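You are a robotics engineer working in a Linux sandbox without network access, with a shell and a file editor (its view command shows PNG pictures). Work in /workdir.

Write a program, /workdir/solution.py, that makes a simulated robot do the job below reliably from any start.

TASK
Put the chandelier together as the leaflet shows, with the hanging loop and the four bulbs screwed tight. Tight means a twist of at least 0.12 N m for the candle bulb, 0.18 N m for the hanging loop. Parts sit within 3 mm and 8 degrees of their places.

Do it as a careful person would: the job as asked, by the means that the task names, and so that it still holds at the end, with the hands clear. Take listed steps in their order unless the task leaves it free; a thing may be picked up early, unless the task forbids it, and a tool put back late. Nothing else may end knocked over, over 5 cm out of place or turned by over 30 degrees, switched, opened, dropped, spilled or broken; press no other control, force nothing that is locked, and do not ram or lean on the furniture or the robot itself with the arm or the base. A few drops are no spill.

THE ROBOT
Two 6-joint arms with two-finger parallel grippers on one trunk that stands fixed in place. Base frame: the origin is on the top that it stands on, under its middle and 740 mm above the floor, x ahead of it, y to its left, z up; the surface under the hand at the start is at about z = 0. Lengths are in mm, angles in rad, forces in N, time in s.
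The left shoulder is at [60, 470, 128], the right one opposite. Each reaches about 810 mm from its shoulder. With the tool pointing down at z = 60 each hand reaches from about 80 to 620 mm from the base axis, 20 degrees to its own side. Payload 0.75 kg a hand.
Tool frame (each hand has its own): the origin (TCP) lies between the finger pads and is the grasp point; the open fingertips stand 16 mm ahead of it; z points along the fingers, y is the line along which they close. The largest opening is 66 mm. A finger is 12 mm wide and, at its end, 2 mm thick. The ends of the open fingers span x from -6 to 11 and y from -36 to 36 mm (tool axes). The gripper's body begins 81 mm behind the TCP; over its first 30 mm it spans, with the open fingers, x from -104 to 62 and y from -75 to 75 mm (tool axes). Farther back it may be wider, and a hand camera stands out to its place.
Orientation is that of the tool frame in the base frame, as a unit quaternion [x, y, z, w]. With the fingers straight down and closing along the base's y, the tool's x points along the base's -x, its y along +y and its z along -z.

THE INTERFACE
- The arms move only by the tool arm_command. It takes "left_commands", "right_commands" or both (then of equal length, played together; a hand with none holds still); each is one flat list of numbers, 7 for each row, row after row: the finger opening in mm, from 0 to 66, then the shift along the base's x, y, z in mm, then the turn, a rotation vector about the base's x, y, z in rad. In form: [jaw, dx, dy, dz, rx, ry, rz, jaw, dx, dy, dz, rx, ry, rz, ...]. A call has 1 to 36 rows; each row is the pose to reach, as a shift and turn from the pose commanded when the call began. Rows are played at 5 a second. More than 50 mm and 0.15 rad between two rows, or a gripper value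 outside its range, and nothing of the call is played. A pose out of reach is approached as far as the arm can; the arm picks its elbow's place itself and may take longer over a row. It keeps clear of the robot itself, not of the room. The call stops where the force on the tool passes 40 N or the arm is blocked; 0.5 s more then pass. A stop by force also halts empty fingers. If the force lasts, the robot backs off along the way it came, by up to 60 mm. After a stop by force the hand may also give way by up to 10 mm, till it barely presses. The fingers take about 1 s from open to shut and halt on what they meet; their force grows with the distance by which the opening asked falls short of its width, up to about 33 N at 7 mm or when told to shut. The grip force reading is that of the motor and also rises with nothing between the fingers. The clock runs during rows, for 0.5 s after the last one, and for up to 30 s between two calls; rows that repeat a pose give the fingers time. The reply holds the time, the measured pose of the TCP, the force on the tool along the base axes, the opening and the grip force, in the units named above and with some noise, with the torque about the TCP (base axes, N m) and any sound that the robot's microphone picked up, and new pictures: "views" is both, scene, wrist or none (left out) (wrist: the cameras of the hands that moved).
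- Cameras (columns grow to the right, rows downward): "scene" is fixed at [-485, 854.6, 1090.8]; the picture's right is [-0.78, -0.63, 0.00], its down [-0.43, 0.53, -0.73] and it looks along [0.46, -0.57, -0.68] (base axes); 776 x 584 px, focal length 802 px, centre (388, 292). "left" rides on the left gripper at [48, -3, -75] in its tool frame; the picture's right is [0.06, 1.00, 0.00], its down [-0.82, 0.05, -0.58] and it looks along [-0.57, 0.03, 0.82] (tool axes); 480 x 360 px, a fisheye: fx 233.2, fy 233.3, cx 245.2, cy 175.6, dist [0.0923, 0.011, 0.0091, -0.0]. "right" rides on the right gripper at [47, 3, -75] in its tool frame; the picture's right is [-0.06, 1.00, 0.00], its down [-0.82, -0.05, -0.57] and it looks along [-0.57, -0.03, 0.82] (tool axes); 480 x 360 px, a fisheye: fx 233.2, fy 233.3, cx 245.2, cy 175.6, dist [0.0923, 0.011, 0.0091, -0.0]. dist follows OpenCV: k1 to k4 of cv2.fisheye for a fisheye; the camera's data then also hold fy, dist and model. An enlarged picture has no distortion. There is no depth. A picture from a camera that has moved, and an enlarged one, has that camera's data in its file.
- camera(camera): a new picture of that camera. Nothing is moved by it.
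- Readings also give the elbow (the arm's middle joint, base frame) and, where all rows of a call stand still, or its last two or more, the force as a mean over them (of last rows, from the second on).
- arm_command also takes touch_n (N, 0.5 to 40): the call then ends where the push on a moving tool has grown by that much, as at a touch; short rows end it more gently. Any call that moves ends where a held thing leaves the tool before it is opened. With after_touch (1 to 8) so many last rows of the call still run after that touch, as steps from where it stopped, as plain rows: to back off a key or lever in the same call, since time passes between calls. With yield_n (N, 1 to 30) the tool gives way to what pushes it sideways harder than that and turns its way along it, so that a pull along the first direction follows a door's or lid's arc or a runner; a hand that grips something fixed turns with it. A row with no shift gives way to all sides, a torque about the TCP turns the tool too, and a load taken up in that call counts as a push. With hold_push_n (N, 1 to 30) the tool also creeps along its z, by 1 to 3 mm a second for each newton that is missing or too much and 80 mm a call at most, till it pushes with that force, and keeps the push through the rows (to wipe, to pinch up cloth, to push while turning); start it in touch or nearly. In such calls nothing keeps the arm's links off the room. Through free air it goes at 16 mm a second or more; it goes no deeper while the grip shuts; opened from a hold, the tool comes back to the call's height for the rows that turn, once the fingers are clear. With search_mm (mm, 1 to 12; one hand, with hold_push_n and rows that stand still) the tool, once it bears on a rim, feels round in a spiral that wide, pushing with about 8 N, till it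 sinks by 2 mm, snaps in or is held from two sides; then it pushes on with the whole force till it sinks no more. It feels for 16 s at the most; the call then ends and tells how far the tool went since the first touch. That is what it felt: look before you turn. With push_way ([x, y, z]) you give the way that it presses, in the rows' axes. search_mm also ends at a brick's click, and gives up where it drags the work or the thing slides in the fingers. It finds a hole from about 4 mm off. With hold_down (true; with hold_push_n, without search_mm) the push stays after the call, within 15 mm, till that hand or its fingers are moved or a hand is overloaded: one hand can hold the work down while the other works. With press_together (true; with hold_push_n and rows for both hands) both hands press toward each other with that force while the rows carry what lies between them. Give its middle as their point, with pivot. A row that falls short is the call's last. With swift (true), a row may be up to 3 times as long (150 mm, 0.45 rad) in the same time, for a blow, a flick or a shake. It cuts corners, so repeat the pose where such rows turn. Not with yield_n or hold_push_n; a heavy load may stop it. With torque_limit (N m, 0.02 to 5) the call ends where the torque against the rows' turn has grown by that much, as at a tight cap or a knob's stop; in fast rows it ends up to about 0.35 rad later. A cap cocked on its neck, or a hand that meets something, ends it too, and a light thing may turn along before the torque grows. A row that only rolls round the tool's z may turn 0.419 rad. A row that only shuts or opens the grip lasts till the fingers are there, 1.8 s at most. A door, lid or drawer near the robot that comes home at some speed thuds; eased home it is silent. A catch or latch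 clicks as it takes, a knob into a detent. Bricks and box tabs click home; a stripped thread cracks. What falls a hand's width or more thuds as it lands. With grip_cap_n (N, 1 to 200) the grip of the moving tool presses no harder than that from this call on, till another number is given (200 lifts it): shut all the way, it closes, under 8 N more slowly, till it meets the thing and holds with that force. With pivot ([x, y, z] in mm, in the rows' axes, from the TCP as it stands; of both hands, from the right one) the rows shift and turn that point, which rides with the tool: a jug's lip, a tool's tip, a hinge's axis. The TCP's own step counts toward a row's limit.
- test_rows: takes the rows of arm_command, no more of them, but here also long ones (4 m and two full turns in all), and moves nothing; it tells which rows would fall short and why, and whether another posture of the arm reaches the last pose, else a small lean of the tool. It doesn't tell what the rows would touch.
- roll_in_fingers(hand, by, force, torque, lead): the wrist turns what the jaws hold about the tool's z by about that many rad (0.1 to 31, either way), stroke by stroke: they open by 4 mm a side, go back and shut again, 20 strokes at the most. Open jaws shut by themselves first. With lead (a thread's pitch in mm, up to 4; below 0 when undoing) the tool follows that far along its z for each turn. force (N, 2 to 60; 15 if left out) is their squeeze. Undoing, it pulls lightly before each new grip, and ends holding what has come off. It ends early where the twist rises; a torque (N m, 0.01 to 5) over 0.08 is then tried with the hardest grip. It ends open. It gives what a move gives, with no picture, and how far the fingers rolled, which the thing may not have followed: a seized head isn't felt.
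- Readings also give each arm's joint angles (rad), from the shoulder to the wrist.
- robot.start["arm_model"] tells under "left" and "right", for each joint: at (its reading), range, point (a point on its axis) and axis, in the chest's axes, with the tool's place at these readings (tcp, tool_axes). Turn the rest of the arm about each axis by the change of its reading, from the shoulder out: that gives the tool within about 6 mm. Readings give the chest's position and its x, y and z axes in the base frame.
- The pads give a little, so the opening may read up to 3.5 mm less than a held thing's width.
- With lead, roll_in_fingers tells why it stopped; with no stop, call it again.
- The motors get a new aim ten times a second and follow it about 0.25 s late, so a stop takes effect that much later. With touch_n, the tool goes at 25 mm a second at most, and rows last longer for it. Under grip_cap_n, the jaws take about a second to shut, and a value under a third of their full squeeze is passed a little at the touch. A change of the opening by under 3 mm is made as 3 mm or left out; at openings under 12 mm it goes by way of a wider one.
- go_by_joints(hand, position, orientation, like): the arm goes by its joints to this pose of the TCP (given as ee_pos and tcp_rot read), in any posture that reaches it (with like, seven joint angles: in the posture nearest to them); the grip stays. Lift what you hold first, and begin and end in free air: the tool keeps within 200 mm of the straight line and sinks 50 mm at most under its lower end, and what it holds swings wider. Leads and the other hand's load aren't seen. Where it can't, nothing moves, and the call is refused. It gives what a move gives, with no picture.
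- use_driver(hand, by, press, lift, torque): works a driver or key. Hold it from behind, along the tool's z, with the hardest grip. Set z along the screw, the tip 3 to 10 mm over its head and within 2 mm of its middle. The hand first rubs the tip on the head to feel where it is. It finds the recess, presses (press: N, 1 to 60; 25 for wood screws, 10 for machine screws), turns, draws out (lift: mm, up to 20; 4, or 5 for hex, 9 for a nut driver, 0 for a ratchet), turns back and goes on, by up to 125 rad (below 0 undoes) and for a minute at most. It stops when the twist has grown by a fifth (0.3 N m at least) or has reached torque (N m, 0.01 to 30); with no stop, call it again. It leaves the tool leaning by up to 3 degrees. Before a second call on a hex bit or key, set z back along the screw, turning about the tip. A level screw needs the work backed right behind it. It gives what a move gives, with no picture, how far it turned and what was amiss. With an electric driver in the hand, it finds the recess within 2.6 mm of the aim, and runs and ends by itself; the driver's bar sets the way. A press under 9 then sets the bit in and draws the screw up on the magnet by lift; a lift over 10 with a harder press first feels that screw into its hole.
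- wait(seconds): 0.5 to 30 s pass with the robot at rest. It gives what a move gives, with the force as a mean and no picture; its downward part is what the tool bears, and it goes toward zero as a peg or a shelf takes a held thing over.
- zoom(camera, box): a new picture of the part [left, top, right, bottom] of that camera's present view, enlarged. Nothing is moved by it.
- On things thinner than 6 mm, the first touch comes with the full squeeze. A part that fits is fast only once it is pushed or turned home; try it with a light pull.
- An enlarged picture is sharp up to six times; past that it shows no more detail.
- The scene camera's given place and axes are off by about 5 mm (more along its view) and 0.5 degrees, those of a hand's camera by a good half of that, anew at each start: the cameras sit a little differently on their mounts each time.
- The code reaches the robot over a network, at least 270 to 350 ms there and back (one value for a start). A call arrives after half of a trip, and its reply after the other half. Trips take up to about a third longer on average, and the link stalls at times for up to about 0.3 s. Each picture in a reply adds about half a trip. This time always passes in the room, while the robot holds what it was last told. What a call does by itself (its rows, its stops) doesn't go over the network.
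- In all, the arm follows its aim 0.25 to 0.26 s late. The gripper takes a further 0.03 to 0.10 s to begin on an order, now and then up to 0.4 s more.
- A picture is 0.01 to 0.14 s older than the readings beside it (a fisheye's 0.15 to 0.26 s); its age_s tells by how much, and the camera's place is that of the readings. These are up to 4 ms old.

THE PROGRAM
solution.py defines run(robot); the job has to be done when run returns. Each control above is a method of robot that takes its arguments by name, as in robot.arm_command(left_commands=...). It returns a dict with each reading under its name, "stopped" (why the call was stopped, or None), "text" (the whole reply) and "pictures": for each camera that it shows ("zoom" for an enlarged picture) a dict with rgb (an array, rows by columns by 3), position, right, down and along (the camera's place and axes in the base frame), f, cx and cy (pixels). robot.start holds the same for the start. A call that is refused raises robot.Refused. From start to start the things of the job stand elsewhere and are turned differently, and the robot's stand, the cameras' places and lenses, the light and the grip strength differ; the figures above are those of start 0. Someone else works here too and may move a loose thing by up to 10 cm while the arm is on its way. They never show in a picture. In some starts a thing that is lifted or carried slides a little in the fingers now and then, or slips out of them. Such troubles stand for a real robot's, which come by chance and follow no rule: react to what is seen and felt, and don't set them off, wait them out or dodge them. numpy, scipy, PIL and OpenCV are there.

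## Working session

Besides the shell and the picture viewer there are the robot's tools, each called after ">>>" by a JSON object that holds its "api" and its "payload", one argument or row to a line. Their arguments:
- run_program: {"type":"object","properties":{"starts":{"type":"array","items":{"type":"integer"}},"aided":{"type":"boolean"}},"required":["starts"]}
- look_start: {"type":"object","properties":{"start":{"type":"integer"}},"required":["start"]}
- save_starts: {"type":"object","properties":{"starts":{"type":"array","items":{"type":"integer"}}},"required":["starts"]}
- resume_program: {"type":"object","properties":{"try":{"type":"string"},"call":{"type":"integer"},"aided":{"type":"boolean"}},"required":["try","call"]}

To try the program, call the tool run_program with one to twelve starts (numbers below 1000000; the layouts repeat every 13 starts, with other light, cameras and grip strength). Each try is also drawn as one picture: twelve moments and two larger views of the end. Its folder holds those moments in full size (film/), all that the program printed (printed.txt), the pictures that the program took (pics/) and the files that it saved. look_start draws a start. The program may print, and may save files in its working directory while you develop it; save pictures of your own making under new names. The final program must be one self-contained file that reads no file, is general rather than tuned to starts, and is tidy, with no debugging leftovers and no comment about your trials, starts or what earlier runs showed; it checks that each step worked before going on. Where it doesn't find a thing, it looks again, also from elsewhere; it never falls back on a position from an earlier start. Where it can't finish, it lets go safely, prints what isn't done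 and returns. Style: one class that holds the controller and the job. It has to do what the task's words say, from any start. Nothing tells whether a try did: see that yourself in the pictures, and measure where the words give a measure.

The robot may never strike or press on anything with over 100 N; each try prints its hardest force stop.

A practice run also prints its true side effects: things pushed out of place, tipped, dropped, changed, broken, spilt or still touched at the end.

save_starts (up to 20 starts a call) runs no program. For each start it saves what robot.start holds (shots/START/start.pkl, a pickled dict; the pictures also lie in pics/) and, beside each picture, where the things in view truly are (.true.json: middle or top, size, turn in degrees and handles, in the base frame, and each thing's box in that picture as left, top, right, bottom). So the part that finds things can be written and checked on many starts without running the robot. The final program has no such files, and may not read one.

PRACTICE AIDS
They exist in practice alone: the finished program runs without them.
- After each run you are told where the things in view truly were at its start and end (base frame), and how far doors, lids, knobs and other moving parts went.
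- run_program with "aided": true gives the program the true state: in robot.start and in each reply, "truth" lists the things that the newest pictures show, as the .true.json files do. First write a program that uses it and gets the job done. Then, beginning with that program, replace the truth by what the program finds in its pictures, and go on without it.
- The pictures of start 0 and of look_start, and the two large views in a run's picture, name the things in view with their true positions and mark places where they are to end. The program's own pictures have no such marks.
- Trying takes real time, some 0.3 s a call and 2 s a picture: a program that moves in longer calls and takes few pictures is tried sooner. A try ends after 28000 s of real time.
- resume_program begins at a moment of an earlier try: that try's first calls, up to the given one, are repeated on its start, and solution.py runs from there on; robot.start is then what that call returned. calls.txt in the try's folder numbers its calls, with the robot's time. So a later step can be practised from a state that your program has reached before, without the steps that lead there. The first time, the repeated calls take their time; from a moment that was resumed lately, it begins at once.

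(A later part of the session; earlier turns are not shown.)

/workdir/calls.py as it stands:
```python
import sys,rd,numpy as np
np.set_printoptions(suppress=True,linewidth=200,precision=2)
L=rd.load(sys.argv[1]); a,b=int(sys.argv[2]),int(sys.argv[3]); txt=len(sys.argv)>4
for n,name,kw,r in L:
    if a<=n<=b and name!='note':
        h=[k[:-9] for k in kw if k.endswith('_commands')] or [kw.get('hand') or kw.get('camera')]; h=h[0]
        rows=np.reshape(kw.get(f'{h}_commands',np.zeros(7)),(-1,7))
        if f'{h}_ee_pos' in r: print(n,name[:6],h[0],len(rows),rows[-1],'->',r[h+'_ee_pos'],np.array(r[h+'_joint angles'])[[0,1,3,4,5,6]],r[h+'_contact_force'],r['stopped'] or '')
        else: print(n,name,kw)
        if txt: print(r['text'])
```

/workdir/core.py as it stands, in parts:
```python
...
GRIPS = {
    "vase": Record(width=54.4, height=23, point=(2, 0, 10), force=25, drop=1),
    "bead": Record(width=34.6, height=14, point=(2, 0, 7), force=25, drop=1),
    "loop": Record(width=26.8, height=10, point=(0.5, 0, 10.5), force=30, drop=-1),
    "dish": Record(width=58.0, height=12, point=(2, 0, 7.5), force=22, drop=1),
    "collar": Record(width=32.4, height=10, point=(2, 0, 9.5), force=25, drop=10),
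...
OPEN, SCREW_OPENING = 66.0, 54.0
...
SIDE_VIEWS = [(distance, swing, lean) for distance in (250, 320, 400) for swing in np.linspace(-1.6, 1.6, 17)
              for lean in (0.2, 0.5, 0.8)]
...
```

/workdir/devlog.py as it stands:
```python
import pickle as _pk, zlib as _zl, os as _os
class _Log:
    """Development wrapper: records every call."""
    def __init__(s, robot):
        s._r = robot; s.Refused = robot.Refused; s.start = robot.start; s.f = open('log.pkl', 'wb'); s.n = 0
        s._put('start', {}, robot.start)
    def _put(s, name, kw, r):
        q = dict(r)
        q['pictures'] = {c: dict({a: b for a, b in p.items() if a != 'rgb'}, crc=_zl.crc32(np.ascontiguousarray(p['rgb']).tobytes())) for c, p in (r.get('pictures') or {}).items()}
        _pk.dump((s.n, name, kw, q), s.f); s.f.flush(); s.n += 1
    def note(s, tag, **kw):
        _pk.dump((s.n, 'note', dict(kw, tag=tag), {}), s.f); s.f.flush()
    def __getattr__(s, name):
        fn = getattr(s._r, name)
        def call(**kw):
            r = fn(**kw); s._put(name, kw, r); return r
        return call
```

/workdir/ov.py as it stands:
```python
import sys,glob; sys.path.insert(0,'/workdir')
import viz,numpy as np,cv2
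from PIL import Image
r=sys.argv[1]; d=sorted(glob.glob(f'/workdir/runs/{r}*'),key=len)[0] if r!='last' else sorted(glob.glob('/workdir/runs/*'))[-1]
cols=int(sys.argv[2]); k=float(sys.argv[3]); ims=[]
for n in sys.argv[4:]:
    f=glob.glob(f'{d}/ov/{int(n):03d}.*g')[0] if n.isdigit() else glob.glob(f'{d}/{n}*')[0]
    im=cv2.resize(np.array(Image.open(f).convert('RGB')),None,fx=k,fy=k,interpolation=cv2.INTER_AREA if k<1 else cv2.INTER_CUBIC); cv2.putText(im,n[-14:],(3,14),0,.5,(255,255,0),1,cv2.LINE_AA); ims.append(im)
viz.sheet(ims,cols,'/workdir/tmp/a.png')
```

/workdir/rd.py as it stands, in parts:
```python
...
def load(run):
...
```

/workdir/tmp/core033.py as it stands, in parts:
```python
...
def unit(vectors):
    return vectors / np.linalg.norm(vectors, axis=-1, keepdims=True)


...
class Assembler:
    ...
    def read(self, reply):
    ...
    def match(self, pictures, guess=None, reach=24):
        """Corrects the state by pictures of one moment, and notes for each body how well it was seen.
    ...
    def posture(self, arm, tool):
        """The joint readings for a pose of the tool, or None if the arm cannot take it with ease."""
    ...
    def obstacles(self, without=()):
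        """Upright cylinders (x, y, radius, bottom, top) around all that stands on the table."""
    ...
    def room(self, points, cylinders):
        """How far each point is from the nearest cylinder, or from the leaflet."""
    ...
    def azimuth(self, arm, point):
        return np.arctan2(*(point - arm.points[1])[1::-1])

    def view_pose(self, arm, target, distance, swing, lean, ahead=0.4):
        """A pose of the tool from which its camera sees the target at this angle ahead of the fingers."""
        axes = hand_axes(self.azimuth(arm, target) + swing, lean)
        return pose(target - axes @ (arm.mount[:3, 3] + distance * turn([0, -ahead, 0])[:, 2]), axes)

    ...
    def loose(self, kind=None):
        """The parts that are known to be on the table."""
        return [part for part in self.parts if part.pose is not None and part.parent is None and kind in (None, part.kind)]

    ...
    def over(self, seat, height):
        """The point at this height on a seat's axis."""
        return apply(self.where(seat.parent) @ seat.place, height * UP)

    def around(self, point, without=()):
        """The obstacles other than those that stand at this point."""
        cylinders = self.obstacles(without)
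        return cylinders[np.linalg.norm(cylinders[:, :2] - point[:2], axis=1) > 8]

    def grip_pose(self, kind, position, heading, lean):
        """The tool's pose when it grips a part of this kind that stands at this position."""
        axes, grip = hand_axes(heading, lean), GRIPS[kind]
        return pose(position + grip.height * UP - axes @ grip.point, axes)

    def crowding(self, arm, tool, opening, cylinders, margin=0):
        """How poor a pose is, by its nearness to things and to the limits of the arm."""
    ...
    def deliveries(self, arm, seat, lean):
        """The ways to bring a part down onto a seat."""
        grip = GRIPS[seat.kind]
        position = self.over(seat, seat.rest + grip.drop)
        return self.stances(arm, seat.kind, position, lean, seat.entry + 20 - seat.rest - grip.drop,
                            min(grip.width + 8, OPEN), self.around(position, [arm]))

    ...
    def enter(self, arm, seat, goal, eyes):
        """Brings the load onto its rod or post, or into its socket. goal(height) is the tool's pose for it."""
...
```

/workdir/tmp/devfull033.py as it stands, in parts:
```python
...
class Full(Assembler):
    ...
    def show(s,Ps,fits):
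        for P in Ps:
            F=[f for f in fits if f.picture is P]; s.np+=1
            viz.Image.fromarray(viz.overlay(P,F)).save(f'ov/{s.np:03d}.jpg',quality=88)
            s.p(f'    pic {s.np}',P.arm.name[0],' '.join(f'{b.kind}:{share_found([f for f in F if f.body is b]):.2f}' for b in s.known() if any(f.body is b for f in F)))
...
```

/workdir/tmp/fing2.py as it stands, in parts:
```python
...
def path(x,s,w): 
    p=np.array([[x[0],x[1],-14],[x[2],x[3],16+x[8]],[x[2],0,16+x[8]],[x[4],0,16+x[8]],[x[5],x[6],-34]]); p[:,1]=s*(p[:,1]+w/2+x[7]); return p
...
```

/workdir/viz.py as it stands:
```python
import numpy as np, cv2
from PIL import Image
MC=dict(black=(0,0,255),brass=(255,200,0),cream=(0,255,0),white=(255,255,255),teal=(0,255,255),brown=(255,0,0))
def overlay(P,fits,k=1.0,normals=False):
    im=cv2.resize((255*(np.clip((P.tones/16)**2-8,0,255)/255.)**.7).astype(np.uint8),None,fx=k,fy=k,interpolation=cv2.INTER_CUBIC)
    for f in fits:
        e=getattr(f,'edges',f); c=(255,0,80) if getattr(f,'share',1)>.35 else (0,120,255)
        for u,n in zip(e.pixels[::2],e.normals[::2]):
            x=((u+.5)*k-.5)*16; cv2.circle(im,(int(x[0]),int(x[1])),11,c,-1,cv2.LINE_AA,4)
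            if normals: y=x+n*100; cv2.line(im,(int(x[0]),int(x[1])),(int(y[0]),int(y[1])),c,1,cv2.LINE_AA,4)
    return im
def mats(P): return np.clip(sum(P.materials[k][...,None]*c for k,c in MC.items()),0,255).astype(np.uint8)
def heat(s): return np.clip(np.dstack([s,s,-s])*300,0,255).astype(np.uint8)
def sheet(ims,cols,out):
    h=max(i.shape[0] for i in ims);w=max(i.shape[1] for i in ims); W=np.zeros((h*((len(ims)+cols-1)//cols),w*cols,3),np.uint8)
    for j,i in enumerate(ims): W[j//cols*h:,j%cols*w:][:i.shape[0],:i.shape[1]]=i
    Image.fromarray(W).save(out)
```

```bash
cd /workdir && show(){ awk -v a=$2 -v b=$3 '{ if (match($0,/^\[[0-9]+\]/)) {n=substr($0,2,RLENGTH-2)+0}; if (n>=a && n<=b) print }' runs/$1/dev.txt | grep -v "pic \|settle\|places" | cut -c1-200; }; echo 130; show 033_start130 244 285; echo 138; show 033_start138 432 560
```

```text
130
[248]    look True dish at [-90.7 119.5  -0.5] tilt [-0.1  0. ]  frame [179.2  31.7] -0.4 F [-0.3, 0.8, -2.2]
[252]    look True dish at [-90.6 119.6  -0.5] tilt [-0.1  0. ]  frame [179.2  31.7] -0.4 F [0.1, -2.2, -1.0]
[256]   STOPPED stopped in row 8 (left hand): the held thing left the tool; the commanded pose is now the measured one
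[256] SETBACK in complete : the dish has slipped out of the fingers
[256]  recover
[259]  inspect
[259]   park right
[265]   park left
[272]  INSPECTED 6 frame:1.76 vase:1.76 bead:1.86 loop:1.68 todo 16
[272]  search ['dish']
[279]  searched, missing []
[279] STEP 3 dish t 785.3 cpu 49
[280]  pick dish left [186.6 252.8] lean 0.0 hd 0 cost 0.3
[283]    look True dish at [-82.5 132.5  -0.5] tilt [-0.1  0.1]  frame [179.3  31.9] -0.4 F [1.9, -1.3, -0.2]
138
[433]  picked held [ 2.5  0.  11.4] lean -0.00 w 31.4 f 22.1
[436]   watch True right [  14.7 -289.3  147.7]
[438]     load seen 0.84 
[438]    look True collar at [ -0.3  -1.8 133.8] tilt [-0.3 -0.6] held [ 2.5 -0.2 10.7] lean 0.01 w 31.4 f 22.1 frame [188.3  30. ] 2.8 F [0.7, -2.0, 0.0]
[442]     load seen 0.74 
[442]    look True collar at [  1.6  -1.6 118.4] tilt [0.2 0.2] held [ 2.5 -0.2 10.8] lean 0.01 w 31.4 f 22.1 frame [188.4  30. ] 2.8 F [0.2, 1.0, 0.3]
[450]     load seen 0.66 searched
[450]    look True collar at [  1.1  -2.7 110.6] tilt [  1.2 -12.5] held [1.7 0.  9.4] lean 0.20 w 30.7 f 19.1 frame [188.6  29.9] 2.7 F [-2.4, 1.8, 4.8]
[453]     load seen 0.74 
[453]    look True collar at [  2.6  -3.9 126.4] tilt [  1.2 -12.7] held [ 2.1 -0.1  9.3] lean 0.20 w 30.7 f 19.4 frame [188.4  30. ] 2.8 F [-0.8, -0.1, -0.6]
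[453] SETBACK in complete : the collar has turned in the fingers
[453]  recover
[454]  inspect
[454]   park left
[461]  INSPECTED 3 frame:1.63 vase:1.44 bead:1.86 loop:1.59 dish:1.55 dish:1.47 dish:1.40 dish:1.44 todo 12
[461] STEP 7 collar t 1194.0 cpu 81
[464]   watch True right [ -42.7 -283.3  151.8]
[466]     load seen 0.85 
[466]    look True collar at [  0.9  -1.7 132. ] tilt [0.1 0.3] held [2.1 0.  9.2] lean 0.19 w 30.7 f 19.5 frame [188.2  30. ] 2.7 F [1.4, -2.1, -0.5]
[469]     load seen 0.71 
[469]    look True collar at [  1.2  -1.2 119. ] tilt [0.  0.2] held [ 2.  -0.   9.3] lean 0.19 w 30.7 f 19.7 frame [188.3  30. ] 2.8 F [1.4, -1.2, 0.3]
[477]     load seen 0.71 searched
[477]    look True collar at [  3.   -4.8 110.7] tilt [ 2.3 -8.9] held [1.7 0.  8.3] lean 0.31 w 30.7 f 19.2 frame [188.6  30.1] 2.8 F [-1.6, 1.8, 8.5]
[480]     load seen 0.73 
[480]    look True collar at [  5.3  -6.7 125.7] tilt [ 2.4 -9.4] held [1.7 0.  8.2] lean 0.31 w 30.7 f 19.6 frame [188.3  29.9] 2.8 F [0.5, -2.1, -0.9]
[484]     load seen 0.73 
[484]    look True collar at [  1.1  -0.7 119.4] tilt [ 0.5 -0. ] held [1.7 0.1 8.3] lean 0.31 w 30.7 f 19.3 frame [188.3  30. ] 2.8 F [0.0, 1.4, -1.0]
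[491]     load seen 0.73 
[491]    look True collar at [ -0.1   0.5 104.4] tilt [ 1.8 -2.2] held [1.5 0.1 8.4] lean 0.32 w 30.7 f 19.2 frame [188.3  29.9] 1.7 F [-2.4, 2.0, -2.4]
[491]   entered
[493]   let go at [-0.2 -0.6  9.4] 
[496]    look True collar at [ 0.1  1.1 45.1] tilt [-0.2  0.4]  frame [188.4  30.4] 0.3 F [-2.2, 2.8, -2.8]
[496] STEP 8 collar t 1258.5 cpu 86
[497]  pick collar left [351.  425.4] lean 0.0 hd 350 cost 0.21
[500]    look True collar at [ 75.8 306.7  -0.4] tilt [-0.   0.2]  frame [188.4  30.4] 0.3 F [1.1, 0.0, -1.3]
[504]    look True collar at [ 75.8 306.3  -0.4] tilt [-0.   0.2]  frame [188.4  30.4] 0.3 F [-2.1, -0.6, -0.5]
[506]  picked held [1.3 0.  8.8] lean 0.00 w 31.7 f 22.8
[509]   watch True right [  92.3 -271.1  145.7]
[511]     load seen 0.74 
[511]    look True collar at [ -1.2  -2.7 132.6] tilt [ 0.1 -1. ] held [ 1.3 -0.1  8.8] lean 0.02 w 31.7 f 22.2 frame [188.7  30.4] 0.3 F [-0.2, -0.6, -0.8]
[515]     load seen 0.70 searched
[515]    look True collar at [  1.6  -1.6 119.4] tilt [-0.2  0.1] held [ 1.3 -0.1  9. ] lean 0.02 w 31.7 f 22.2 frame [188.6  30.4] 0.4 F [0.5, -3.1, -0.9]
[525]     load seen 0.68 searched
[525]    look True collar at [  0.1  -0.1 108.6] tilt [  3.3 -22.5] held [ 0.5 -0.   8.3] lean 0.39 w 31.0 f 19.7 frame [188.6  30.6] -0.0 F [0.2, 0.5, 0.3]
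[525]   entered
[526]   STOPPED stopped in row 7 (left hand): the force on the tool changed by as much as was asked; the commanded pose now li
[527] SETBACK in complete : the collar has slipped out of the fingers
[527]  recover
[530]   let go at [  0.  -11.1  23. ] 
[530]  inspect
[530]   park right
[537]   park left
[544]  INSPECTED 6 frame:1.61 vase:1.58 bead:1.93 loop:1.54 dish:1.32 dish:1.40 dish:1.44 dish:1.56 collar:1.26 collar:0.64(LOST) todo 11
[544]  search ['collar']
[548]   park right
[551]  searched, missing []
[551] STEP 8 collar t 1408.0 cpu 95
[552]  pick collar left [265.9 250.9] lean 0.0 hd 320 cost 0.21
[555]    look True collar at [-11.  131.   -0.1] tilt [-0.1  0.1]  frame [187.6  31.7] -0.4 F [1.5, -2.5, -1.7]
[559]    look True collar at [-11.2 131.1  -0.1] tilt [-0.1  0.1]  frame [187.7  31.7] -0.4 F [-0.9, 0.7, 0.2]
```

```bash
cd /workdir && cat > show.sh <<'E'
#!/bin/bash
# show.sh run a b [all]
awk -v a=$2 -v b=$3 '{ if (match($0,/^\[[0-9]+\]/)) {n=substr($0,2,RLENGTH-2)+0}; if (n>=a && n<=b) print }' /workdir/runs/$1/dev.txt | if [ -z "$4" ]; then grep -v "pic \|settle\|places"; else cat; fi | cut -c1-230
E
chmod +x show.sh; ./show.sh 033_start133 780 808 all; echo; ./show.sh 033_start133 1108 1123 all
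```

```text
[782]     pic 242 l bulb:0.94 dish:0.75 collar:0.73 sleeve:0.90
[782]    look True bulb at [ -0.   -0.2 106.8] tilt [-0.1  0.3]  frame [190.4  31.4] -4.0 F [-0.5, 1.5, -1.8]
[783]    wind 0.12
[784]    wind 0.13
[785]    wind 0.11
[786]    wind 0.07
[787]    settle 2 n 1 err [-0.6 -1.4  0.3] 0.006
[789]     pic 243 l frame:0.53 bulb:0.50 dish:0.48 collar:0.66 sleeve:0.96
[789]    look True bulb at [ -0.   -0.4 106.7] tilt [-0.1  0.2]  frame [190.3  31.2] -4.1 F [3.7, -6.7, 1.7]
[795]    settle 0.8 n 6 err [0.5 0.2 0.7] 0.004
[797]   stroke left q6 -1.97 M [0.01, -0.09, 0.13] F [-0.7, 0.6, 0.7] w 33.0
[800]     pic 244 l frame:0.88 bulb:0.41 dish:0.46 collar:0.61 sleeve:0.96
[800]    look True bulb at [ -0.   -0.4 105.6] tilt [-0.  -0.2]  frame [190.6  31.5] -3.9 F [-2.1, 3.4, -2.7]
[801]    settle 0.8 n 1 err [ 0.4 -0.4 -1.4] 0.003
[803]   stroke left q6 -1.96 M [0.08, -0.03, 0.07] F [-1.4, 0.6, -0.2] w 32.7
[806]     pic 245 l bulb:0.25 dish:0.48 collar:0.65 sleeve:0.96
[806]    look False bulb at [ -0.   -0.4 104. ] tilt [-0.  -0.2]  frame [190.8  31.6] -4.0 F [-1.5, 2.4, -2.2]
[806] SETBACK in complete : the bulb is no longer on its seat
[806]  recover
[808]  inspect
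[808]   park right

[1108]    settle 0.8 n 2 err [-0.4 -0.6 -1.3] 0.016
[1110]   STOPPED stopped in row 3 (right hand): the torque grew by the amount asked; the commanded pose is now the measured one
[1110]   stroke right q6 -1.97 M [0.25, 0.06, -0.3] F [-0.1, -5.0, -0.9] w 33.0
[1111]    wind 0.15
[1112]    wind 0.43
[1114]     pic 312 r bulb:0.33 dish:0.72 collar:0.78 sleeve:0.95
[1114]    look True bulb at [  0.1  -0.9 101.4] tilt [0.2 2.8]  frame [191.1  31.6] -6.5 F [-0.3, -3.9, -1.6]
[1116]    settle 0.8 n 2 err [ 0.  -0.1 -0.8] 0.021
[1118]   STOPPED stopped in row 3 (right hand): the torque grew by the amount asked; the commanded pose is now the measured one
[1118]   stroke right q6 -1.97 M [0.23, 0.06, -0.35] F [-1.1, -1.7, 0.1] w 33.0
[1119]    wind 0.26
[1120]    wind 0.31
[1122]     pic 313 r bulb:0.29 dish:0.72 collar:0.66 sleeve:0.90
[1122]    look False bulb at [  0.1  -0.9 101.4] tilt [0.2 2.8]  frame [191.5  31.7] -6.3 F [-0.2, -2.0, -1.5]
[1122] SETBACK in complete : the bulb is no longer on its seat
[1122]  recover
```

```bash
cd /workdir && ./show.sh 033_start138 436 453 all; ./show.sh 033_start138 464 491 all;  ./show.sh 033_start138 509 527 all; python3 calls.py /workdir/runs/033_start138 438 451 | cut -c1-220
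```

```text
[436]   watch True right [  14.7 -289.3  147.7]
[438]     pic 126 l frame:0.59 dish:0.84 dish:0.67 collar:0.55 collar:0.52 sleeve:0.64
[438]     pic 127 r frame:0.62 dish:0.58 collar:0.85 collar:0.83 collar:0.80 collar:0.94
[438]     load seen 0.84 
[438]    look True collar at [ -0.3  -1.8 133.8] tilt [-0.3 -0.6] held [ 2.5 -0.2 10.7] lean 0.01 w 31.4 f 22.1 frame [188.3  30. ] 2.8 F [0.7, -2.0, 0.0]
[440]    settle 1.0 n 2 err [ 0.6 -0.  -0.6] 0.006
[442]     pic 128 l frame:0.75 bulb:0.80 dish:0.81 dish:0.73 collar:0.55 collar:0.50 sleeve:0.81 sleeve:0.58
[442]     pic 129 r frame:0.59 dish:0.66 collar:0.79 collar:0.82 collar:0.78 collar:0.82
[442]     load seen 0.74 
[442]    look True collar at [  1.6  -1.6 118.4] tilt [0.2 0.2] held [ 2.5 -0.2 10.8] lean 0.01 w 31.4 f 22.1 frame [188.4  30. ] 2.8 F [0.2, 1.0, 0.3]
[446]    settle 0.6 n 4 err [ 0.3 -0.5  0.3] 0.011
[450]     pic 130 l frame:0.77 bulb:0.71 dish:0.77 dish:0.75 collar:0.55 collar:0.50 sleeve:0.88 sleeve:0.56
[450]     pic 131 r frame:0.48 dish:0.69 collar:0.79 collar:0.79 collar:0.85 collar:0.71
[450]     load seen 0.66 searched
[450]    look True collar at [  1.1  -2.7 110.6] tilt [  1.2 -12.5] held [1.7 0.  9.4] lean 0.20 w 30.7 f 19.1 frame [188.6  29.9] 2.7 F [-2.4, 1.8, 4.8]
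[453]     pic 132 l frame:0.82 bulb:0.69 dish:0.72 dish:0.71 collar:0.55 collar:0.59 sleeve:0.82 sleeve:0.70
[453]     pic 133 r frame:0.66 dish:0.62 collar:0.88 collar:0.80 collar:0.79 collar:0.78
[453]     load seen 0.74 
[453]    look True collar at [  2.6  -3.9 126.4] tilt [  1.2 -12.7] held [ 2.1 -0.1  9.3] lean 0.20 w 30.7 f 19.4 frame [188.4  30. ] 2.8 F [-0.8, -0.1, -0.6]
[453] SETBACK in complete : the collar has turned in the fingers
[453]  recover
[464]   watch True right [ -42.7 -283.3  151.8]
[466]     pic 137 l frame:0.81 bulb:1.00 bulb:0.79 bulb:0.40 vase:0.56 dish:0.78 dish:0.72 collar:0.62 collar:0.60 sleeve:0.86 sleeve:0.59
[466]     pic 138 r frame:0.71 dish:0.85 collar:0.80 collar:0.82 collar:0.92
[466]     load seen 0.85 
[466]    look True collar at [  0.9  -1.7 132. ] tilt [0.1 0.3] held [2.1 0.  9.2] lean 0.19 w 30.7 f 19.5 frame [188.2  30. ] 2.7 F [1.4, -2.1, -0.5]
[467]    settle 1.0 n 1 err [-0.   0.5  0.1] 0.002
[469]     pic 139 l frame:0.80 bulb:0.75 bulb:0.39 bulb:0.33 vase:0.67 dish:0.74 dish:0.72 collar:0.54 collar:0.59 sleeve:0.89 sleeve:0.63
[469]     pic 140 r frame:0.65 dish:0.82 collar:0.77 collar:0.79 collar:0.78 collar:0.74
[469]     load seen 0.71 
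[469]    look True collar at [  1.2  -1.2 119. ] tilt [0.  0.2] held [ 2.  -0.   9.3] lean 0.19 w 30.7 f 19.7 frame [188.3  30. ] 2.8 F [1.4, -1.2, 0.3]
[472]    settle 0.6 n 3 err [-0.5  0.1  0.9] 0.004
[477]     pic 141 l frame:0.79 bulb:0.45 bulb:0.45 bulb:0.44 bulb:0.38 vase:0.00 dish:0.78 dish:0.70 collar:0.55 collar:0.66 sleeve:0.84 sleeve:0.49
[477]     pic 142 r frame:0.56 dish:0.80 collar:0.77 collar:0.79 collar:0.80 collar:0.74
[477]     load seen 0.71 searched
[477]    look True collar at [  3.   -4.8 110.7] tilt [ 2.3 -8.9] held [1.7 0.  8.3] lean 0.31 w 30.7 f 19.2 frame [188.6  30.1] 2.8 F [-1.6, 1.8, 8.5]
[480]     pic 143 l frame:0.72 bulb:0.73 bulb:0.77 bulb:0.53 bulb:0.42 vase:0.59 dish:0.79 dish:0.74 collar:0.55 collar:0.70 sleeve:0.86 sleeve:0.70
[480]     pic 144 r frame:0.68 dish:0.83 collar:0.76 collar:0.79 collar:0.73 collar:0.73
[480]     load seen 0.73 
[480]    look True collar at [  5.3  -6.7 125.7] tilt [ 2.4 -9.4] held [1.7 0.  8.2] lean 0.31 w 30.7 f 19.6 frame [188.3  29.9] 2.8 F [0.5, -2.1, -0.9]
[482]    settle 1.0 n 2 err [-0.1  0.4  0.1] 0.011
[484]     pic 145 l frame:0.86 bulb:0.15 bulb:0.47 bulb:0.45 bulb:0.33 vase:0.81 dish:0.78 dish:0.70 collar:0.67 sleeve:0.89 sleeve:0.70
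[484]     pic 146 r frame:0.64 dish:0.81 collar:0.79 collar:0.81 collar:0.83 collar:0.76
[484]     load seen 0.73 
[484]    look True collar at [  1.1  -0.7 119.4] tilt [ 0.5 -0. ] held [1.7 0.1 8.3] lean 0.31 w 30.7 f 19.3 frame [188.3  30. ] 2.8 F [0.0, 1.4, -1.0]
[488]    settle 0.6 n 4 err [0.3 0.4 0.7] 0.011
[491]     pic 147 l frame:0.73 bulb:0.12 bulb:0.43 bulb:0.39 bulb:0.38 vase:0.68 dish:0.79 dish:0.65 collar:0.88 collar:0.69 sleeve:0.78 sleeve:0.70
[491]     pic 148 r frame:0.49 dish:0.76 collar:0.74 collar:0.75 collar:0.90 collar:0.74
[491]     load seen 0.73 
[491]    look True collar at [ -0.1   0.5 104.4] tilt [ 1.8 -2.2] held [1.5 0.1 8.4] lean 0.32 w 30.7 f 19.2 frame [188.3  29.9] 1.7 F [-2.4, 2.0, -2.4]
[491]   entered
[509]   watch True right [  92.3 -271.1  145.7]
[511]     pic 154 l frame:0.62 dish:0.69 dish:0.57 collar:0.57 sleeve:0.72
[511]     pic 155 r frame:0.83 dish:0.37 loop:0.00 bead:1.00 collar:0.77
[511]     load seen 0.74 
[511]    look True collar at [ -1.2  -2.7 132.6] tilt [ 0.1 -1. ] held [ 1.3 -0.1  8.8] lean 0.02 w 31.7 f 22.2 frame [188.7  30.4] 0.3 F [-0.2, -0.6, -0.8]
[513]    settle 1.0 n 2 err [ 0.2 -0.2  0.6] 0.004
[515]     pic 156 l frame:0.76 bulb:0.00 dish:0.72 dish:0.67 collar:0.52 sleeve:0.57 sleeve:0.70
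[515]     pic 157 r frame:0.84 dish:0.41 loop:0.00 bead:0.00 collar:0.75
[515]     load seen 0.70 searched
[515]    look True collar at [  1.6  -1.6 119.4] tilt [-0.2  0.1] held [ 1.3 -0.1  9. ] lean 0.02 w 31.7 f 22.2 frame [188.6  30.4] 0.4 F [0.5, -3.1, -0.9]
[522]    settle 0.6 n 7 err [-0.5  0.1  0.9] 0.005
[525]     pic 158 l frame:0.81 bulb:0.00 dish:0.72 dish:0.67 collar:0.79 sleeve:0.56 sleeve:0.55
[525]     pic 159 r frame:0.75 dish:0.45 loop:0.00 bead:0.96 collar:0.39
[525]     load seen 0.68 searched
[525]    look True collar at [  0.1  -0.1 108.6] tilt [  3.3 -22.5] held [ 0.5 -0.   8.3] lean 0.39 w 31.0 f 19.7 frame [188.6  30.6] -0.0 F [0.2, 0.5, 0.3]
[525]   entered
[526]   STOPPED stopped in row 7 (left hand): the force on the tool changed by as much as was asked; the commanded pose now li
[527] SETBACK in complete : the collar has slipped out of the fingers
[527]  recover
438 zoom {'camera': 'right', 'box': [200, 57, 294, 151]}
439 arm_co l 5 [  0.     1.35  -1.06 -14.28  -0.01   0.     0.  ] -> [271.5, 114.4, 143.6] [ 1.03  0.18  1.62  0.01  1.3  -0.63] [0.1, 2.0, -0.1] 
440 arm_co l 6 [ 0.   -0.48 -0.08 -1.48  0.    0.01  0.  ] -> [270.9, 114.0, 140.1] [ 1.03  0.19  1.62  0.01  1.3  -0.63] [0.2, 1.0, 0.3] 
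441 zoom {'camera': 'left', 'box': [94, 2, 377, 285]}
442 zoom {'camera': 'right', 'box': [199, 53, 293, 146]}
443 arm_co l 5 [ 0.   -0.24 -0.23 -0.4   0.01  0.01  0.  ] -> [269.3, 114.2, 140.7] [ 1.03  0.2   1.61  0.02  1.32 -0.64] [-3.5, 3.8, -0.8] 
444 arm_co l 4 [ 0.    0.5  -0.12  0.35 -0.   -0.   -0.  ] -> [269.5, 114.1, 140.9] [ 1.03  0.2   1.61  0.02  1.32 -0.64] [-3.1, 4.3, -1.5] 
445 arm_co l 4 [ 0.    0.38 -0.13  0.1  -0.   -0.   -0.  ] -> [270.9, 113.3, 141.2] [ 1.03  0.2   1.61  0.02  1.31 -0.64] [-1.2, 1.7, -0.2] 
446 arm_co l 4 [ 0.   -0.21  0.35  0.06  0.    0.    0.  ] -> [270.7, 113.6, 141.2] [ 1.03  0.2   1.61  0.02  1.31 -0.64] [0.3, 0.1, 0.7] 
447 arm_co l 13 [  0.     0.34  -0.59 -14.7    0.03   0.02   0.  ] -> [271.0, 111.6, 131.1] [ 1.03  0.23  1.6   0.02  1.32 -0.64] [-1.7, 2.5, 3.9] 
448 arm_co l 8 [ 0.    0.1  -0.28 -2.63  0.01  0.   -0.  ] -> [270.9, 111.1, 130.3] [ 1.03  0.24  1.59  0.02  1.33 -0.64] [-2.4, 1.8, 4.8] 
449 zoom {'camera': 'left', 'box': [87, 0, 384, 297]}
450 zoom {'camera': 'right', 'box': [200, 49, 292, 142]}
451 arm_co l 7 [ 0.    0.76 -3.04 23.92 -0.01 -0.01 -0.  ] -> [272.3, 109.1, 145.9] [ 1.03  0.24  1.54  0.01  1.39 -0.64] [-0.8, -0.1, -0.6] 
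```

```bash
cd /workdir && python3 ov.py 033_start138 4 0.8 128 129 130 131 156 157 158 159
```

```text
(no output)
```

View /workdir/tmp/a.png

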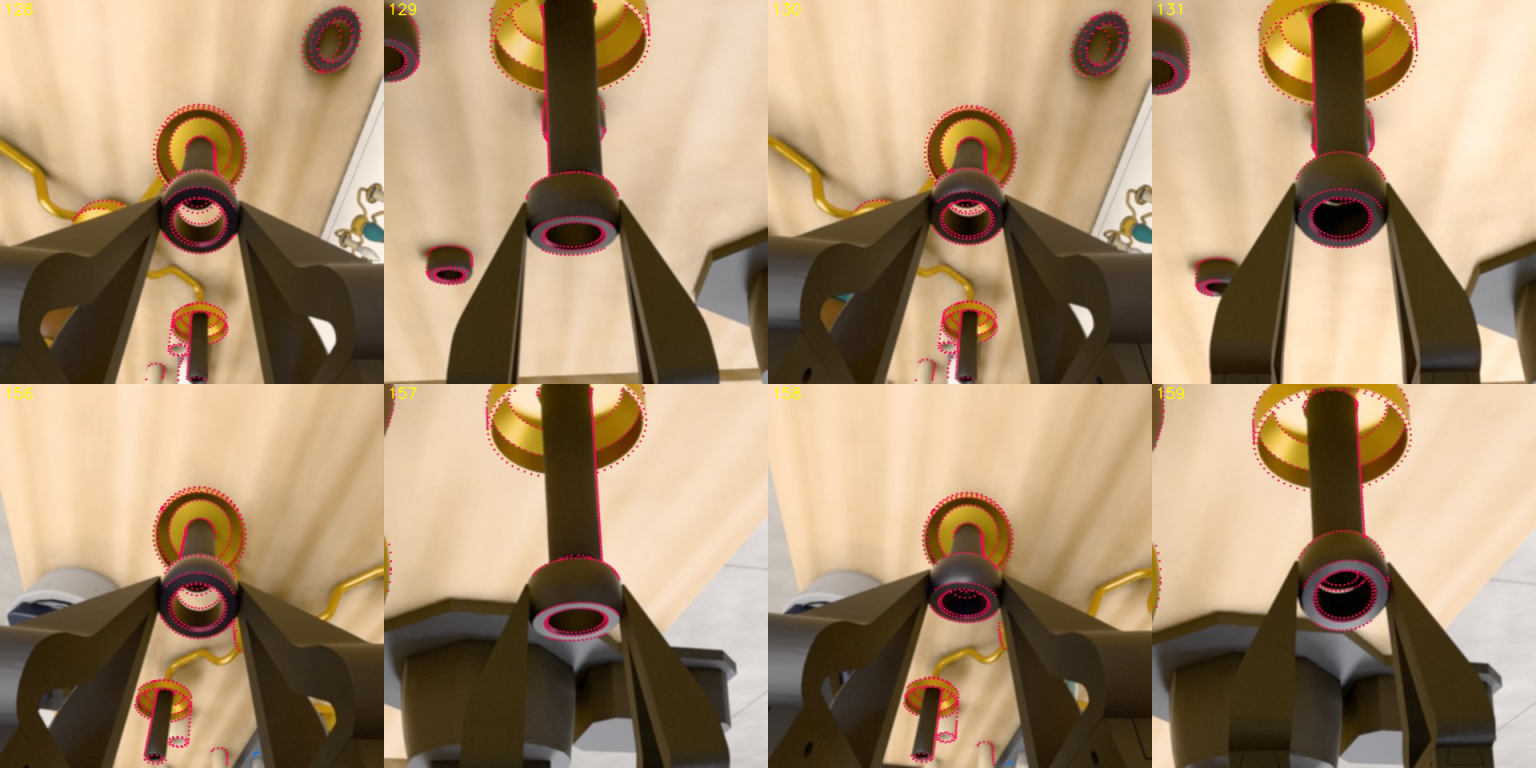

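```bash
cd /workdir && cat rd.py | head -30; cat > tmp/enterstat.py <<'E'
import re,glob,sys,numpy as np
sys.path.insert(0,'/workdir'); import rd
from scipy.spatial.transform import Rotation as R
np.set_printoptions(suppress=True,linewidth=200,precision=2)
def arr(s): return np.array([float(x) for x in s.split()])
rows=[]
for d in sorted(sum([glob.glob(f'/workdir/runs/{n}_start*') for n in sys.argv[1:]],[])):
    try: L={n:(name,kw,r) for n,name,kw,r in rd.load(d) if name!='note'}; T=open(d+'/dev.txt').read().split('\n')
    except Exception as e: continue
    arm=None;w=None;looks=[]
    for l in T:
        m=re.match(r'\[(\d+)\]\s+pick (\w+) (\w+)',l)
        if m: kind,arm=m.group(2),m.group(3); first=True; w=None
        m=re.match(r'\[(\d+)\]\s+watch (\w+) \w+ \[([^\]]*)\]',l)
        if m: w=arr(m.group(3)) if m.group(2)=='True' else None; looks=[]; n0=int(m.group(1))
        m=re.match(r'\[(\d+)\]\s+look (\w+) (\w+) at \[([^\]]*)\] tilt \[([^\]]*)\] held \[([^\]]*)\] lean (\S+)',l)
        if m and w is not None and first:
            looks.append((int(m.group(1)),arr(m.group(4)),arr(m.group(5)),arr(m.group(6)),float(m.group(7))))
            if len(looks)==3:
                n=looks[2][0]
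                while n not in L or arm+'_tcp_rot' not in L[n][2]: n-=1
                X=R.from_quat(L[n][2][arm+'_tcp_rot']).as_matrix()[:2,1]; X/=np.linalg.norm(X)
                ang=np.degrees(np.arcsin(abs(X@w[:2])/np.linalg.norm(w[:2])))
                rows.append((d[-12:],kind,arm,ang,looks[2][1],looks[2][4]-looks[1][4],looks[1][4],looks[2][0])); first=False
import pickle; pickle.dump(rows,open('/workdir/tmp/enter.pkl','wb'))
ent={'vase':150.7,'bead':150.7,'loop':150.7}
for kind in ['vase','bead','loop','dish','collar','sleeve','bulb']:
    for lo,hi in ((0,20),(20,45),(45,91)):
        S=[r for r in rows if r[1]==kind and lo<=r[3]<hi]
        if not S: continue
        tilt=np.abs([r[5] for r in S]); miss=[r for r in S if r[4][2]>ent.get(kind,113)-2.5 or np.hypot(*r[4][:2])>2.5]
        print(kind,(lo,hi),'n',len(S),'miss',len(miss),'tilt>0.05:',(tilt>0.05).sum(),'>0.1:',(tilt>0.1).sum(),'lat %.2f'%np.median([np.hypot(*r[4][:2]) for r in S]))
E
python3 tmp/enterstat.py 030 032 033
```

```text
import pickle, glob, zlib, os, json, numpy as np
from PIL import Image
def load(run):
    if not os.path.isdir(run): run=sorted(glob.glob(f'/workdir/runs/{int(run):03d}_*'))[0]
    fn=glob.glob(run+'/**/log.pkl',recursive=True)[0]
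    L=[]
    with open(fn,'rb') as f:
        while True:
            try: L.append(pickle.load(f))
            except (EOFError,pickle.UnpicklingError): break
    ix=run+'/crc.json'
    if os.path.exists(ix): M={int(k):v for k,v in json.load(open(ix)).items()}
    else:
        M={zlib.crc32(np.asarray(Image.open(p).convert('RGB')).tobytes()):p for p in glob.glob(run+'/pics/*.png')}
        json.dump(M,open(ix,'w'))
    for n,name,kw,r in L:
        for c,p in r.get('pictures',{}).items(): p['file']=M.get(p['crc'])
    return L
def rgb(p):
    if 'rgb' not in p: p['rgb']=np.asarray(Image.open(p['file']).convert('RGB'))
    return p['rgb']
vase (0, 20) n 10 miss 0 tilt>0.05: 0 >0.1: 0 lat 0.95
vase (20, 45) n 23 miss 0 tilt>0.05: 1 >0.1: 0 lat 0.58
bead (0, 20) n 17 miss 0 tilt>0.05: 1 >0.1: 0 lat 0.71
bead (20, 45) n 16 miss 0 tilt>0.05: 1 >0.1: 0 lat 0.56
loop (0, 20) n 9 miss 0 tilt>0.05: 0 >0.1: 0 lat 0.41
loop (20, 45) n 21 miss 0 tilt>0.05: 0 >0.1: 0 lat 0.36
dish (0, 20) n 40 miss 2 tilt>0.05: 2 >0.1: 1 lat 0.85
dish (20, 45) n 56 miss 0 tilt>0.05: 0 >0.1: 0 lat 0.78
dish (45, 91) n 16 miss 0 tilt>0.05: 1 >0.1: 0 lat 0.54
collar (0, 20) n 61 miss 2 tilt>0.05: 4 >0.1: 3 lat 0.92
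collar (20, 45) n 33 miss 0 tilt>0.05: 1 >0.1: 0 lat 0.81
collar (45, 91) n 17 miss 2 tilt>0.05: 0 >0.1: 0 lat 1.14
sleeve (0, 20) n 74 miss 1 tilt>0.05: 0 >0.1: 0 lat 0.70
sleeve (20, 45) n 31 miss 0 tilt>0.05: 1 >0.1: 0 lat 0.71
sleeve (45, 91) n 7 miss 0 tilt>0.05: 0 >0.1: 0 lat 0.71
bulb (0, 20) n 44 miss 4 tilt>0.05: 7 >0.1: 0 lat 0.84
bulb (20, 45) n 54 miss 7 tilt>0.05: 4 >0.1: 0 lat 1.01
bulb (45, 91) n 11 miss 7 tilt>0.05: 0 >0.1: 0 lat 101.29
```

```bash
cd /workdir && python3 - <<'E'
import pickle,numpy as np
np.set_printoptions(suppress=True,linewidth=200,precision=2)
rows=pickle.load(open('tmp/enter.pkl','rb'))
ent={'vase':150.7,'bead':150.7,'loop':150.7}
for r in rows:
    if r[4][2]>ent.get(r[1],113)-2.5 or np.hypot(*r[4][:2])>2.5 or abs(r[5])>0.05: print(r[0],r[7],r[1],r[2],round(r[3]),r[4],'dtilt %.2f lean %.2f'%(r[5],r[6]))
E
```

```text
030_start102 666 bulb right 9 [  0.9   1.9 107.5] dtilt -0.09 lean 0.66
030_start103 318 dish left 10 [  0.6   0.6 110.6] dtilt 0.00 lean 0.28
030_start103 715 bulb right 8 [  0.   -1.7 107.3] dtilt 0.05 lean 0.62
030_start106 609 sleeve right 12 [  1.1   3.5 111.1] dtilt 0.01 lean 0.00
030_start108 596 collar left 57 [  1.2  -4.9 112.1] dtilt 0.04 lean 0.19
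030_start108 831 bulb right 7 [  1.    2.4 108.9] dtilt 0.03 lean 0.65
030_start108 927 bulb right 20 [  0.7   4.7 112.4] dtilt -0.07 lean 0.55
030_start111 516 collar left 34 [ -0.6  -0.1 107.6] dtilt 0.07 lean -0.33
032_start120 1106 bulb right 27 [ -0.2   2.2 119.7] dtilt 0.00 lean 0.55
032_start121 752 collar left 56 [ -2.4  -3.1 111.6] dtilt 0.02 lean 0.16
032_start121 1211 bulb right 28 [  0.3   0.9 107.7] dtilt -0.05 lean 0.52
032_start122 628 collar left 4 [  0.7   1.6 103.7] dtilt 0.07 lean 0.05
032_start122 1050 bulb right 4 [  0.2  -0.8 108.8] dtilt -0.09 lean 0.61
032_start122 1232 bulb right 40 [ -0.3   1.7 112.1] dtilt -0.03 lean -0.02
032_start125 165 bead left 40 [  0.6  -0.  142.8] dtilt 0.06 lean 0.16
032_start125 839 collar left 9 [  2.7  -3.2 111.7] dtilt 0.02 lean 0.33
032_start125 1386 bulb right 36 [  0.7   2.5 104.2] dtilt 0.00 lean -0.03
032_start126 606 dish left 46 [  0.8   0.5 106.8] dtilt -0.08 lean -0.34
032_start126 1128 bulb right 29 [  0.6   2.5 105.8] dtilt -0.07 lean 0.52
032_start126 1220 bulb right 29 [ -0.3   4.2 111.4] dtilt -0.04 lean 0.00
033_start128 779 bulb right 63 [  -7.3 -304.7   11.4] dtilt 0.00 lean 0.62
033_start129 722 bulb right 7 [ -0.1   0.2 109. ] dtilt -0.06 lean 0.62
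033_start129 824 bulb right 20 [   7.6 -240.2   11.8] dtilt 0.00 lean 0.51
033_start129 855 bulb right 37 [  0.1   0.5 108.3] dtilt -0.05 lean 0.52
033_start130 2059 bulb right 68 [  37.5 -145.6   11.9] dtilt -0.02 lean 0.16
033_start131 1042 bulb right 71 [  11.2 -104.    13.8] dtilt -0.02 lean -0.00
033_start132 123 bead right 8 [ -0.1  -0.2 141.1] dtilt 0.09 lean 0.30
033_start132 734 bulb right 58 [   9.4 -304.5   12.6] dtilt -0.02 lean 0.59
033_start133 414 dish left 6 [ -0.5   0.4 106.9] dtilt -0.08 lean 0.30
033_start133 898 bulb right 19 [  19.1 -237.1   12.4] dtilt 0.00 lean 0.50
033_start134 801 bulb right 7 [  1.    2.2 108.1] dtilt -0.06 lean 0.65
033_start134 887 bulb right 26 [  0.2  -1.6 108.2] dtilt 0.06 lean 0.52
033_start135 990 bulb right 67 [ 27.7 -91.7  21.8] dtilt 0.00 lean -0.01
033_start136 860 bulb right 58 [  -3.2 -306.8   11.7] dtilt 0.00 lean 0.62
033_start137 62 vase right 41 [  0.1   1.9 144.2] dtilt -0.06 lean 0.31
033_start137 849 bulb right 22 [  -4.1 -242.3   11.3] dtilt 0.00 lean 0.51
033_start138 365 dish left 14 [  0.2  -5.8 112.4] dtilt 0.00 lean 0.29
033_start138 417 dish left 18 [  0.5   0.4 104. ] dtilt 0.13 lean 0.28
033_start138 450 collar left 8 [  1.1  -2.7 110.6] dtilt 0.19 lean 0.01
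033_start138 525 collar left 15 [  0.1  -0.1 108.6] dtilt 0.37 lean 0.02
033_start138 575 collar left 3 [  0.    1.2 104.5] dtilt 0.22 lean 0.02
033_start138 849 sleeve left 25 [  0.9   0.7 105.6] dtilt 0.10 lean -0.00
033_start139 804 bulb right 5 [ -1.   -2.5 109.2] dtilt 0.06 lean 0.61
033_start139 1048 bulb right 67 [  14.1 -100.3   10.6] dtilt 0.00 lean 0.01
```

```bash
cd /workdir && cat sub.py; ls tmp | head -80; cat > tmp/planwatch.py <<'E'
import sys,pickle,glob; sys.path.insert(0,'/workdir')
from devfull import *
import devfull
W1,W2=float(sys.argv[1]),float(sys.argv[2])
class P(Assembler):
    def allowed(s,arm,tools): return all(s.posture(arm,t) is not None for t in tools)
res=[]
for st in (131,134,137):
  for k in (0,1,2,3,4,5,6,7,8,9,10,11,12,13,14,15,16,17,18):
    f=f'/workdir/runs/033_start{st}/st/{k}.pkl'
    A=P.__new__(P); A.__dict__.update(pickle.load(open(f,'rb')))
    seat=A.seats[k]
    if not A.loose(seat.kind): continue
    plan=A.plan(A.loose(seat.kind),seat)
    if plan is None: continue
    arm,other=plan.arm,A.other(plan.arm)
    ways=A.deliveries(arm,seat,plan.lean); target=A.over(seat,seat.entry+10)
    ways=sorted((c+W1*np.cos(h-A.azimuth(other,target))**2,h,c) for c,h in ways)
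    h=ways[0][1]; tool=A.grip_pose(seat.kind,A.over(seat,seat.entry+20),h,plan.lean)
    j=A.posture(arm,tool)
    if j is None: print('no posture',st,k); continue
    arm.joints=j; arm.opening=GRIPS[seat.kind].width
    limbs=A.limbs(arm); cyl=np.vstack([A.obstacles(A.arms),limbs+[0,0,0,-200,200]]); screens=np.vstack([A.around(target,A.arms),limbs]); opt=[]
    for distance,swing,lean in SIDE_VIEWS:
        t=A.view_pose(other,target,distance,swing,lean,1.1-lean); c=A.crowding(other,t,OPEN,cyl,25)
        if c<np.inf and A.posture(other,t) is not None:
            eye=(t@other.mount)[:3,3]; sight=target+np.linspace(60/distance,1,24)[:,None]*(eye-target)
            al=abs(unit((eye-target)[:2])@unit(tool[:2,0])); occ=np.exp((15-A.room(sight,screens).min())/10)
            opt.append((c+occ+distance/300+W2*al**2,c,occ,distance,np.degrees(np.arccos(al)),swing))
    o=min(opt); res.append(o[4])
    if len(sys.argv)>3: print(st,k,seat.kind,arm.name,plan.lean,'hd %d dcost %.2f (best %.2f)'%(np.degrees(h),ways[0][2],min(w[2] for w in ways)),'watch c %.2f occ %.2f d %d ang %d swing %.1f'%o[1:])
print(W1,W2,np.percentile(res,[10,25,50,75]).round())
E
for a in "0 0" "0 1" "0.5 1" "0.5 2"; do python3 tmp/planwatch.py $a; done
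```

```text
def sub(f,a,b):
    f=f if '/' in f or f.endswith('.py') else __import__('glob').glob(f'/workdir/src/{f}_*')[0]
    s=open(f).read(); assert s.count(a)==1,(f,s.count(a),a); open(f,'w').write(s.replace(a,b))
def between(f,a,b,new):
    f=f if '/' in f or f.endswith('.py') else __import__('glob').glob(f'/workdir/src/{f}_*')[0]
    s=open(f).read(); i=s.index(a); j=s.index(b,i+1) if b else len(s); open(f,'w').write(s[:i]+new+s[j:])
a.png
b.png
ba.py
ba2.py
ba4.pkl
ba_scene.py
bulbheld.pkl
bulbin.pkl
c.png
c1.py
c2.py
c3.py
capture.log
capture.py
cases
col.pkl
col.py
core030.py
core032.py
core033.py
crop.py
d.png
det.py
devfull032.py
devfull033.py
e.py
e1.log
ed1.py
ed2.py
ed3.py
ed4.py
enter.pkl
enterstat.py
ev.py
ev2.py
evalload.py
evalload2.py
exp_loop.py
fb.py
fing.pkl
fing.py
fing2.py
fitdims.py
floop.py
fr.py
kfit.py
l0.png
l7.png
lf.py
loop10.pkl
loop7.pkl
loopheld.pkl
m0.pkl
m1.pkl
m1.py
m10.pkl
m11.pkl
m12.pkl
m18.pkl
m2.pkl
m3.pkl
m4.pkl
m6.pkl
m7.pkl
m8.pkl
mast.py
mkpics.py
o1
o2
off0.py
off1.py
p123.py
plan0.py
sag.py
sag2.py
sc0.png
sc12.png
sc4.png
sc8.png
sheet1.py
0.0 0.0 [ 2.  5.  9. 18.]
0.0 1.0 [25. 39. 56. 80.]
0.5 1.0 [50. 63. 79. 84.]
0.5 2.0 [62. 73. 84. 87.]
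```

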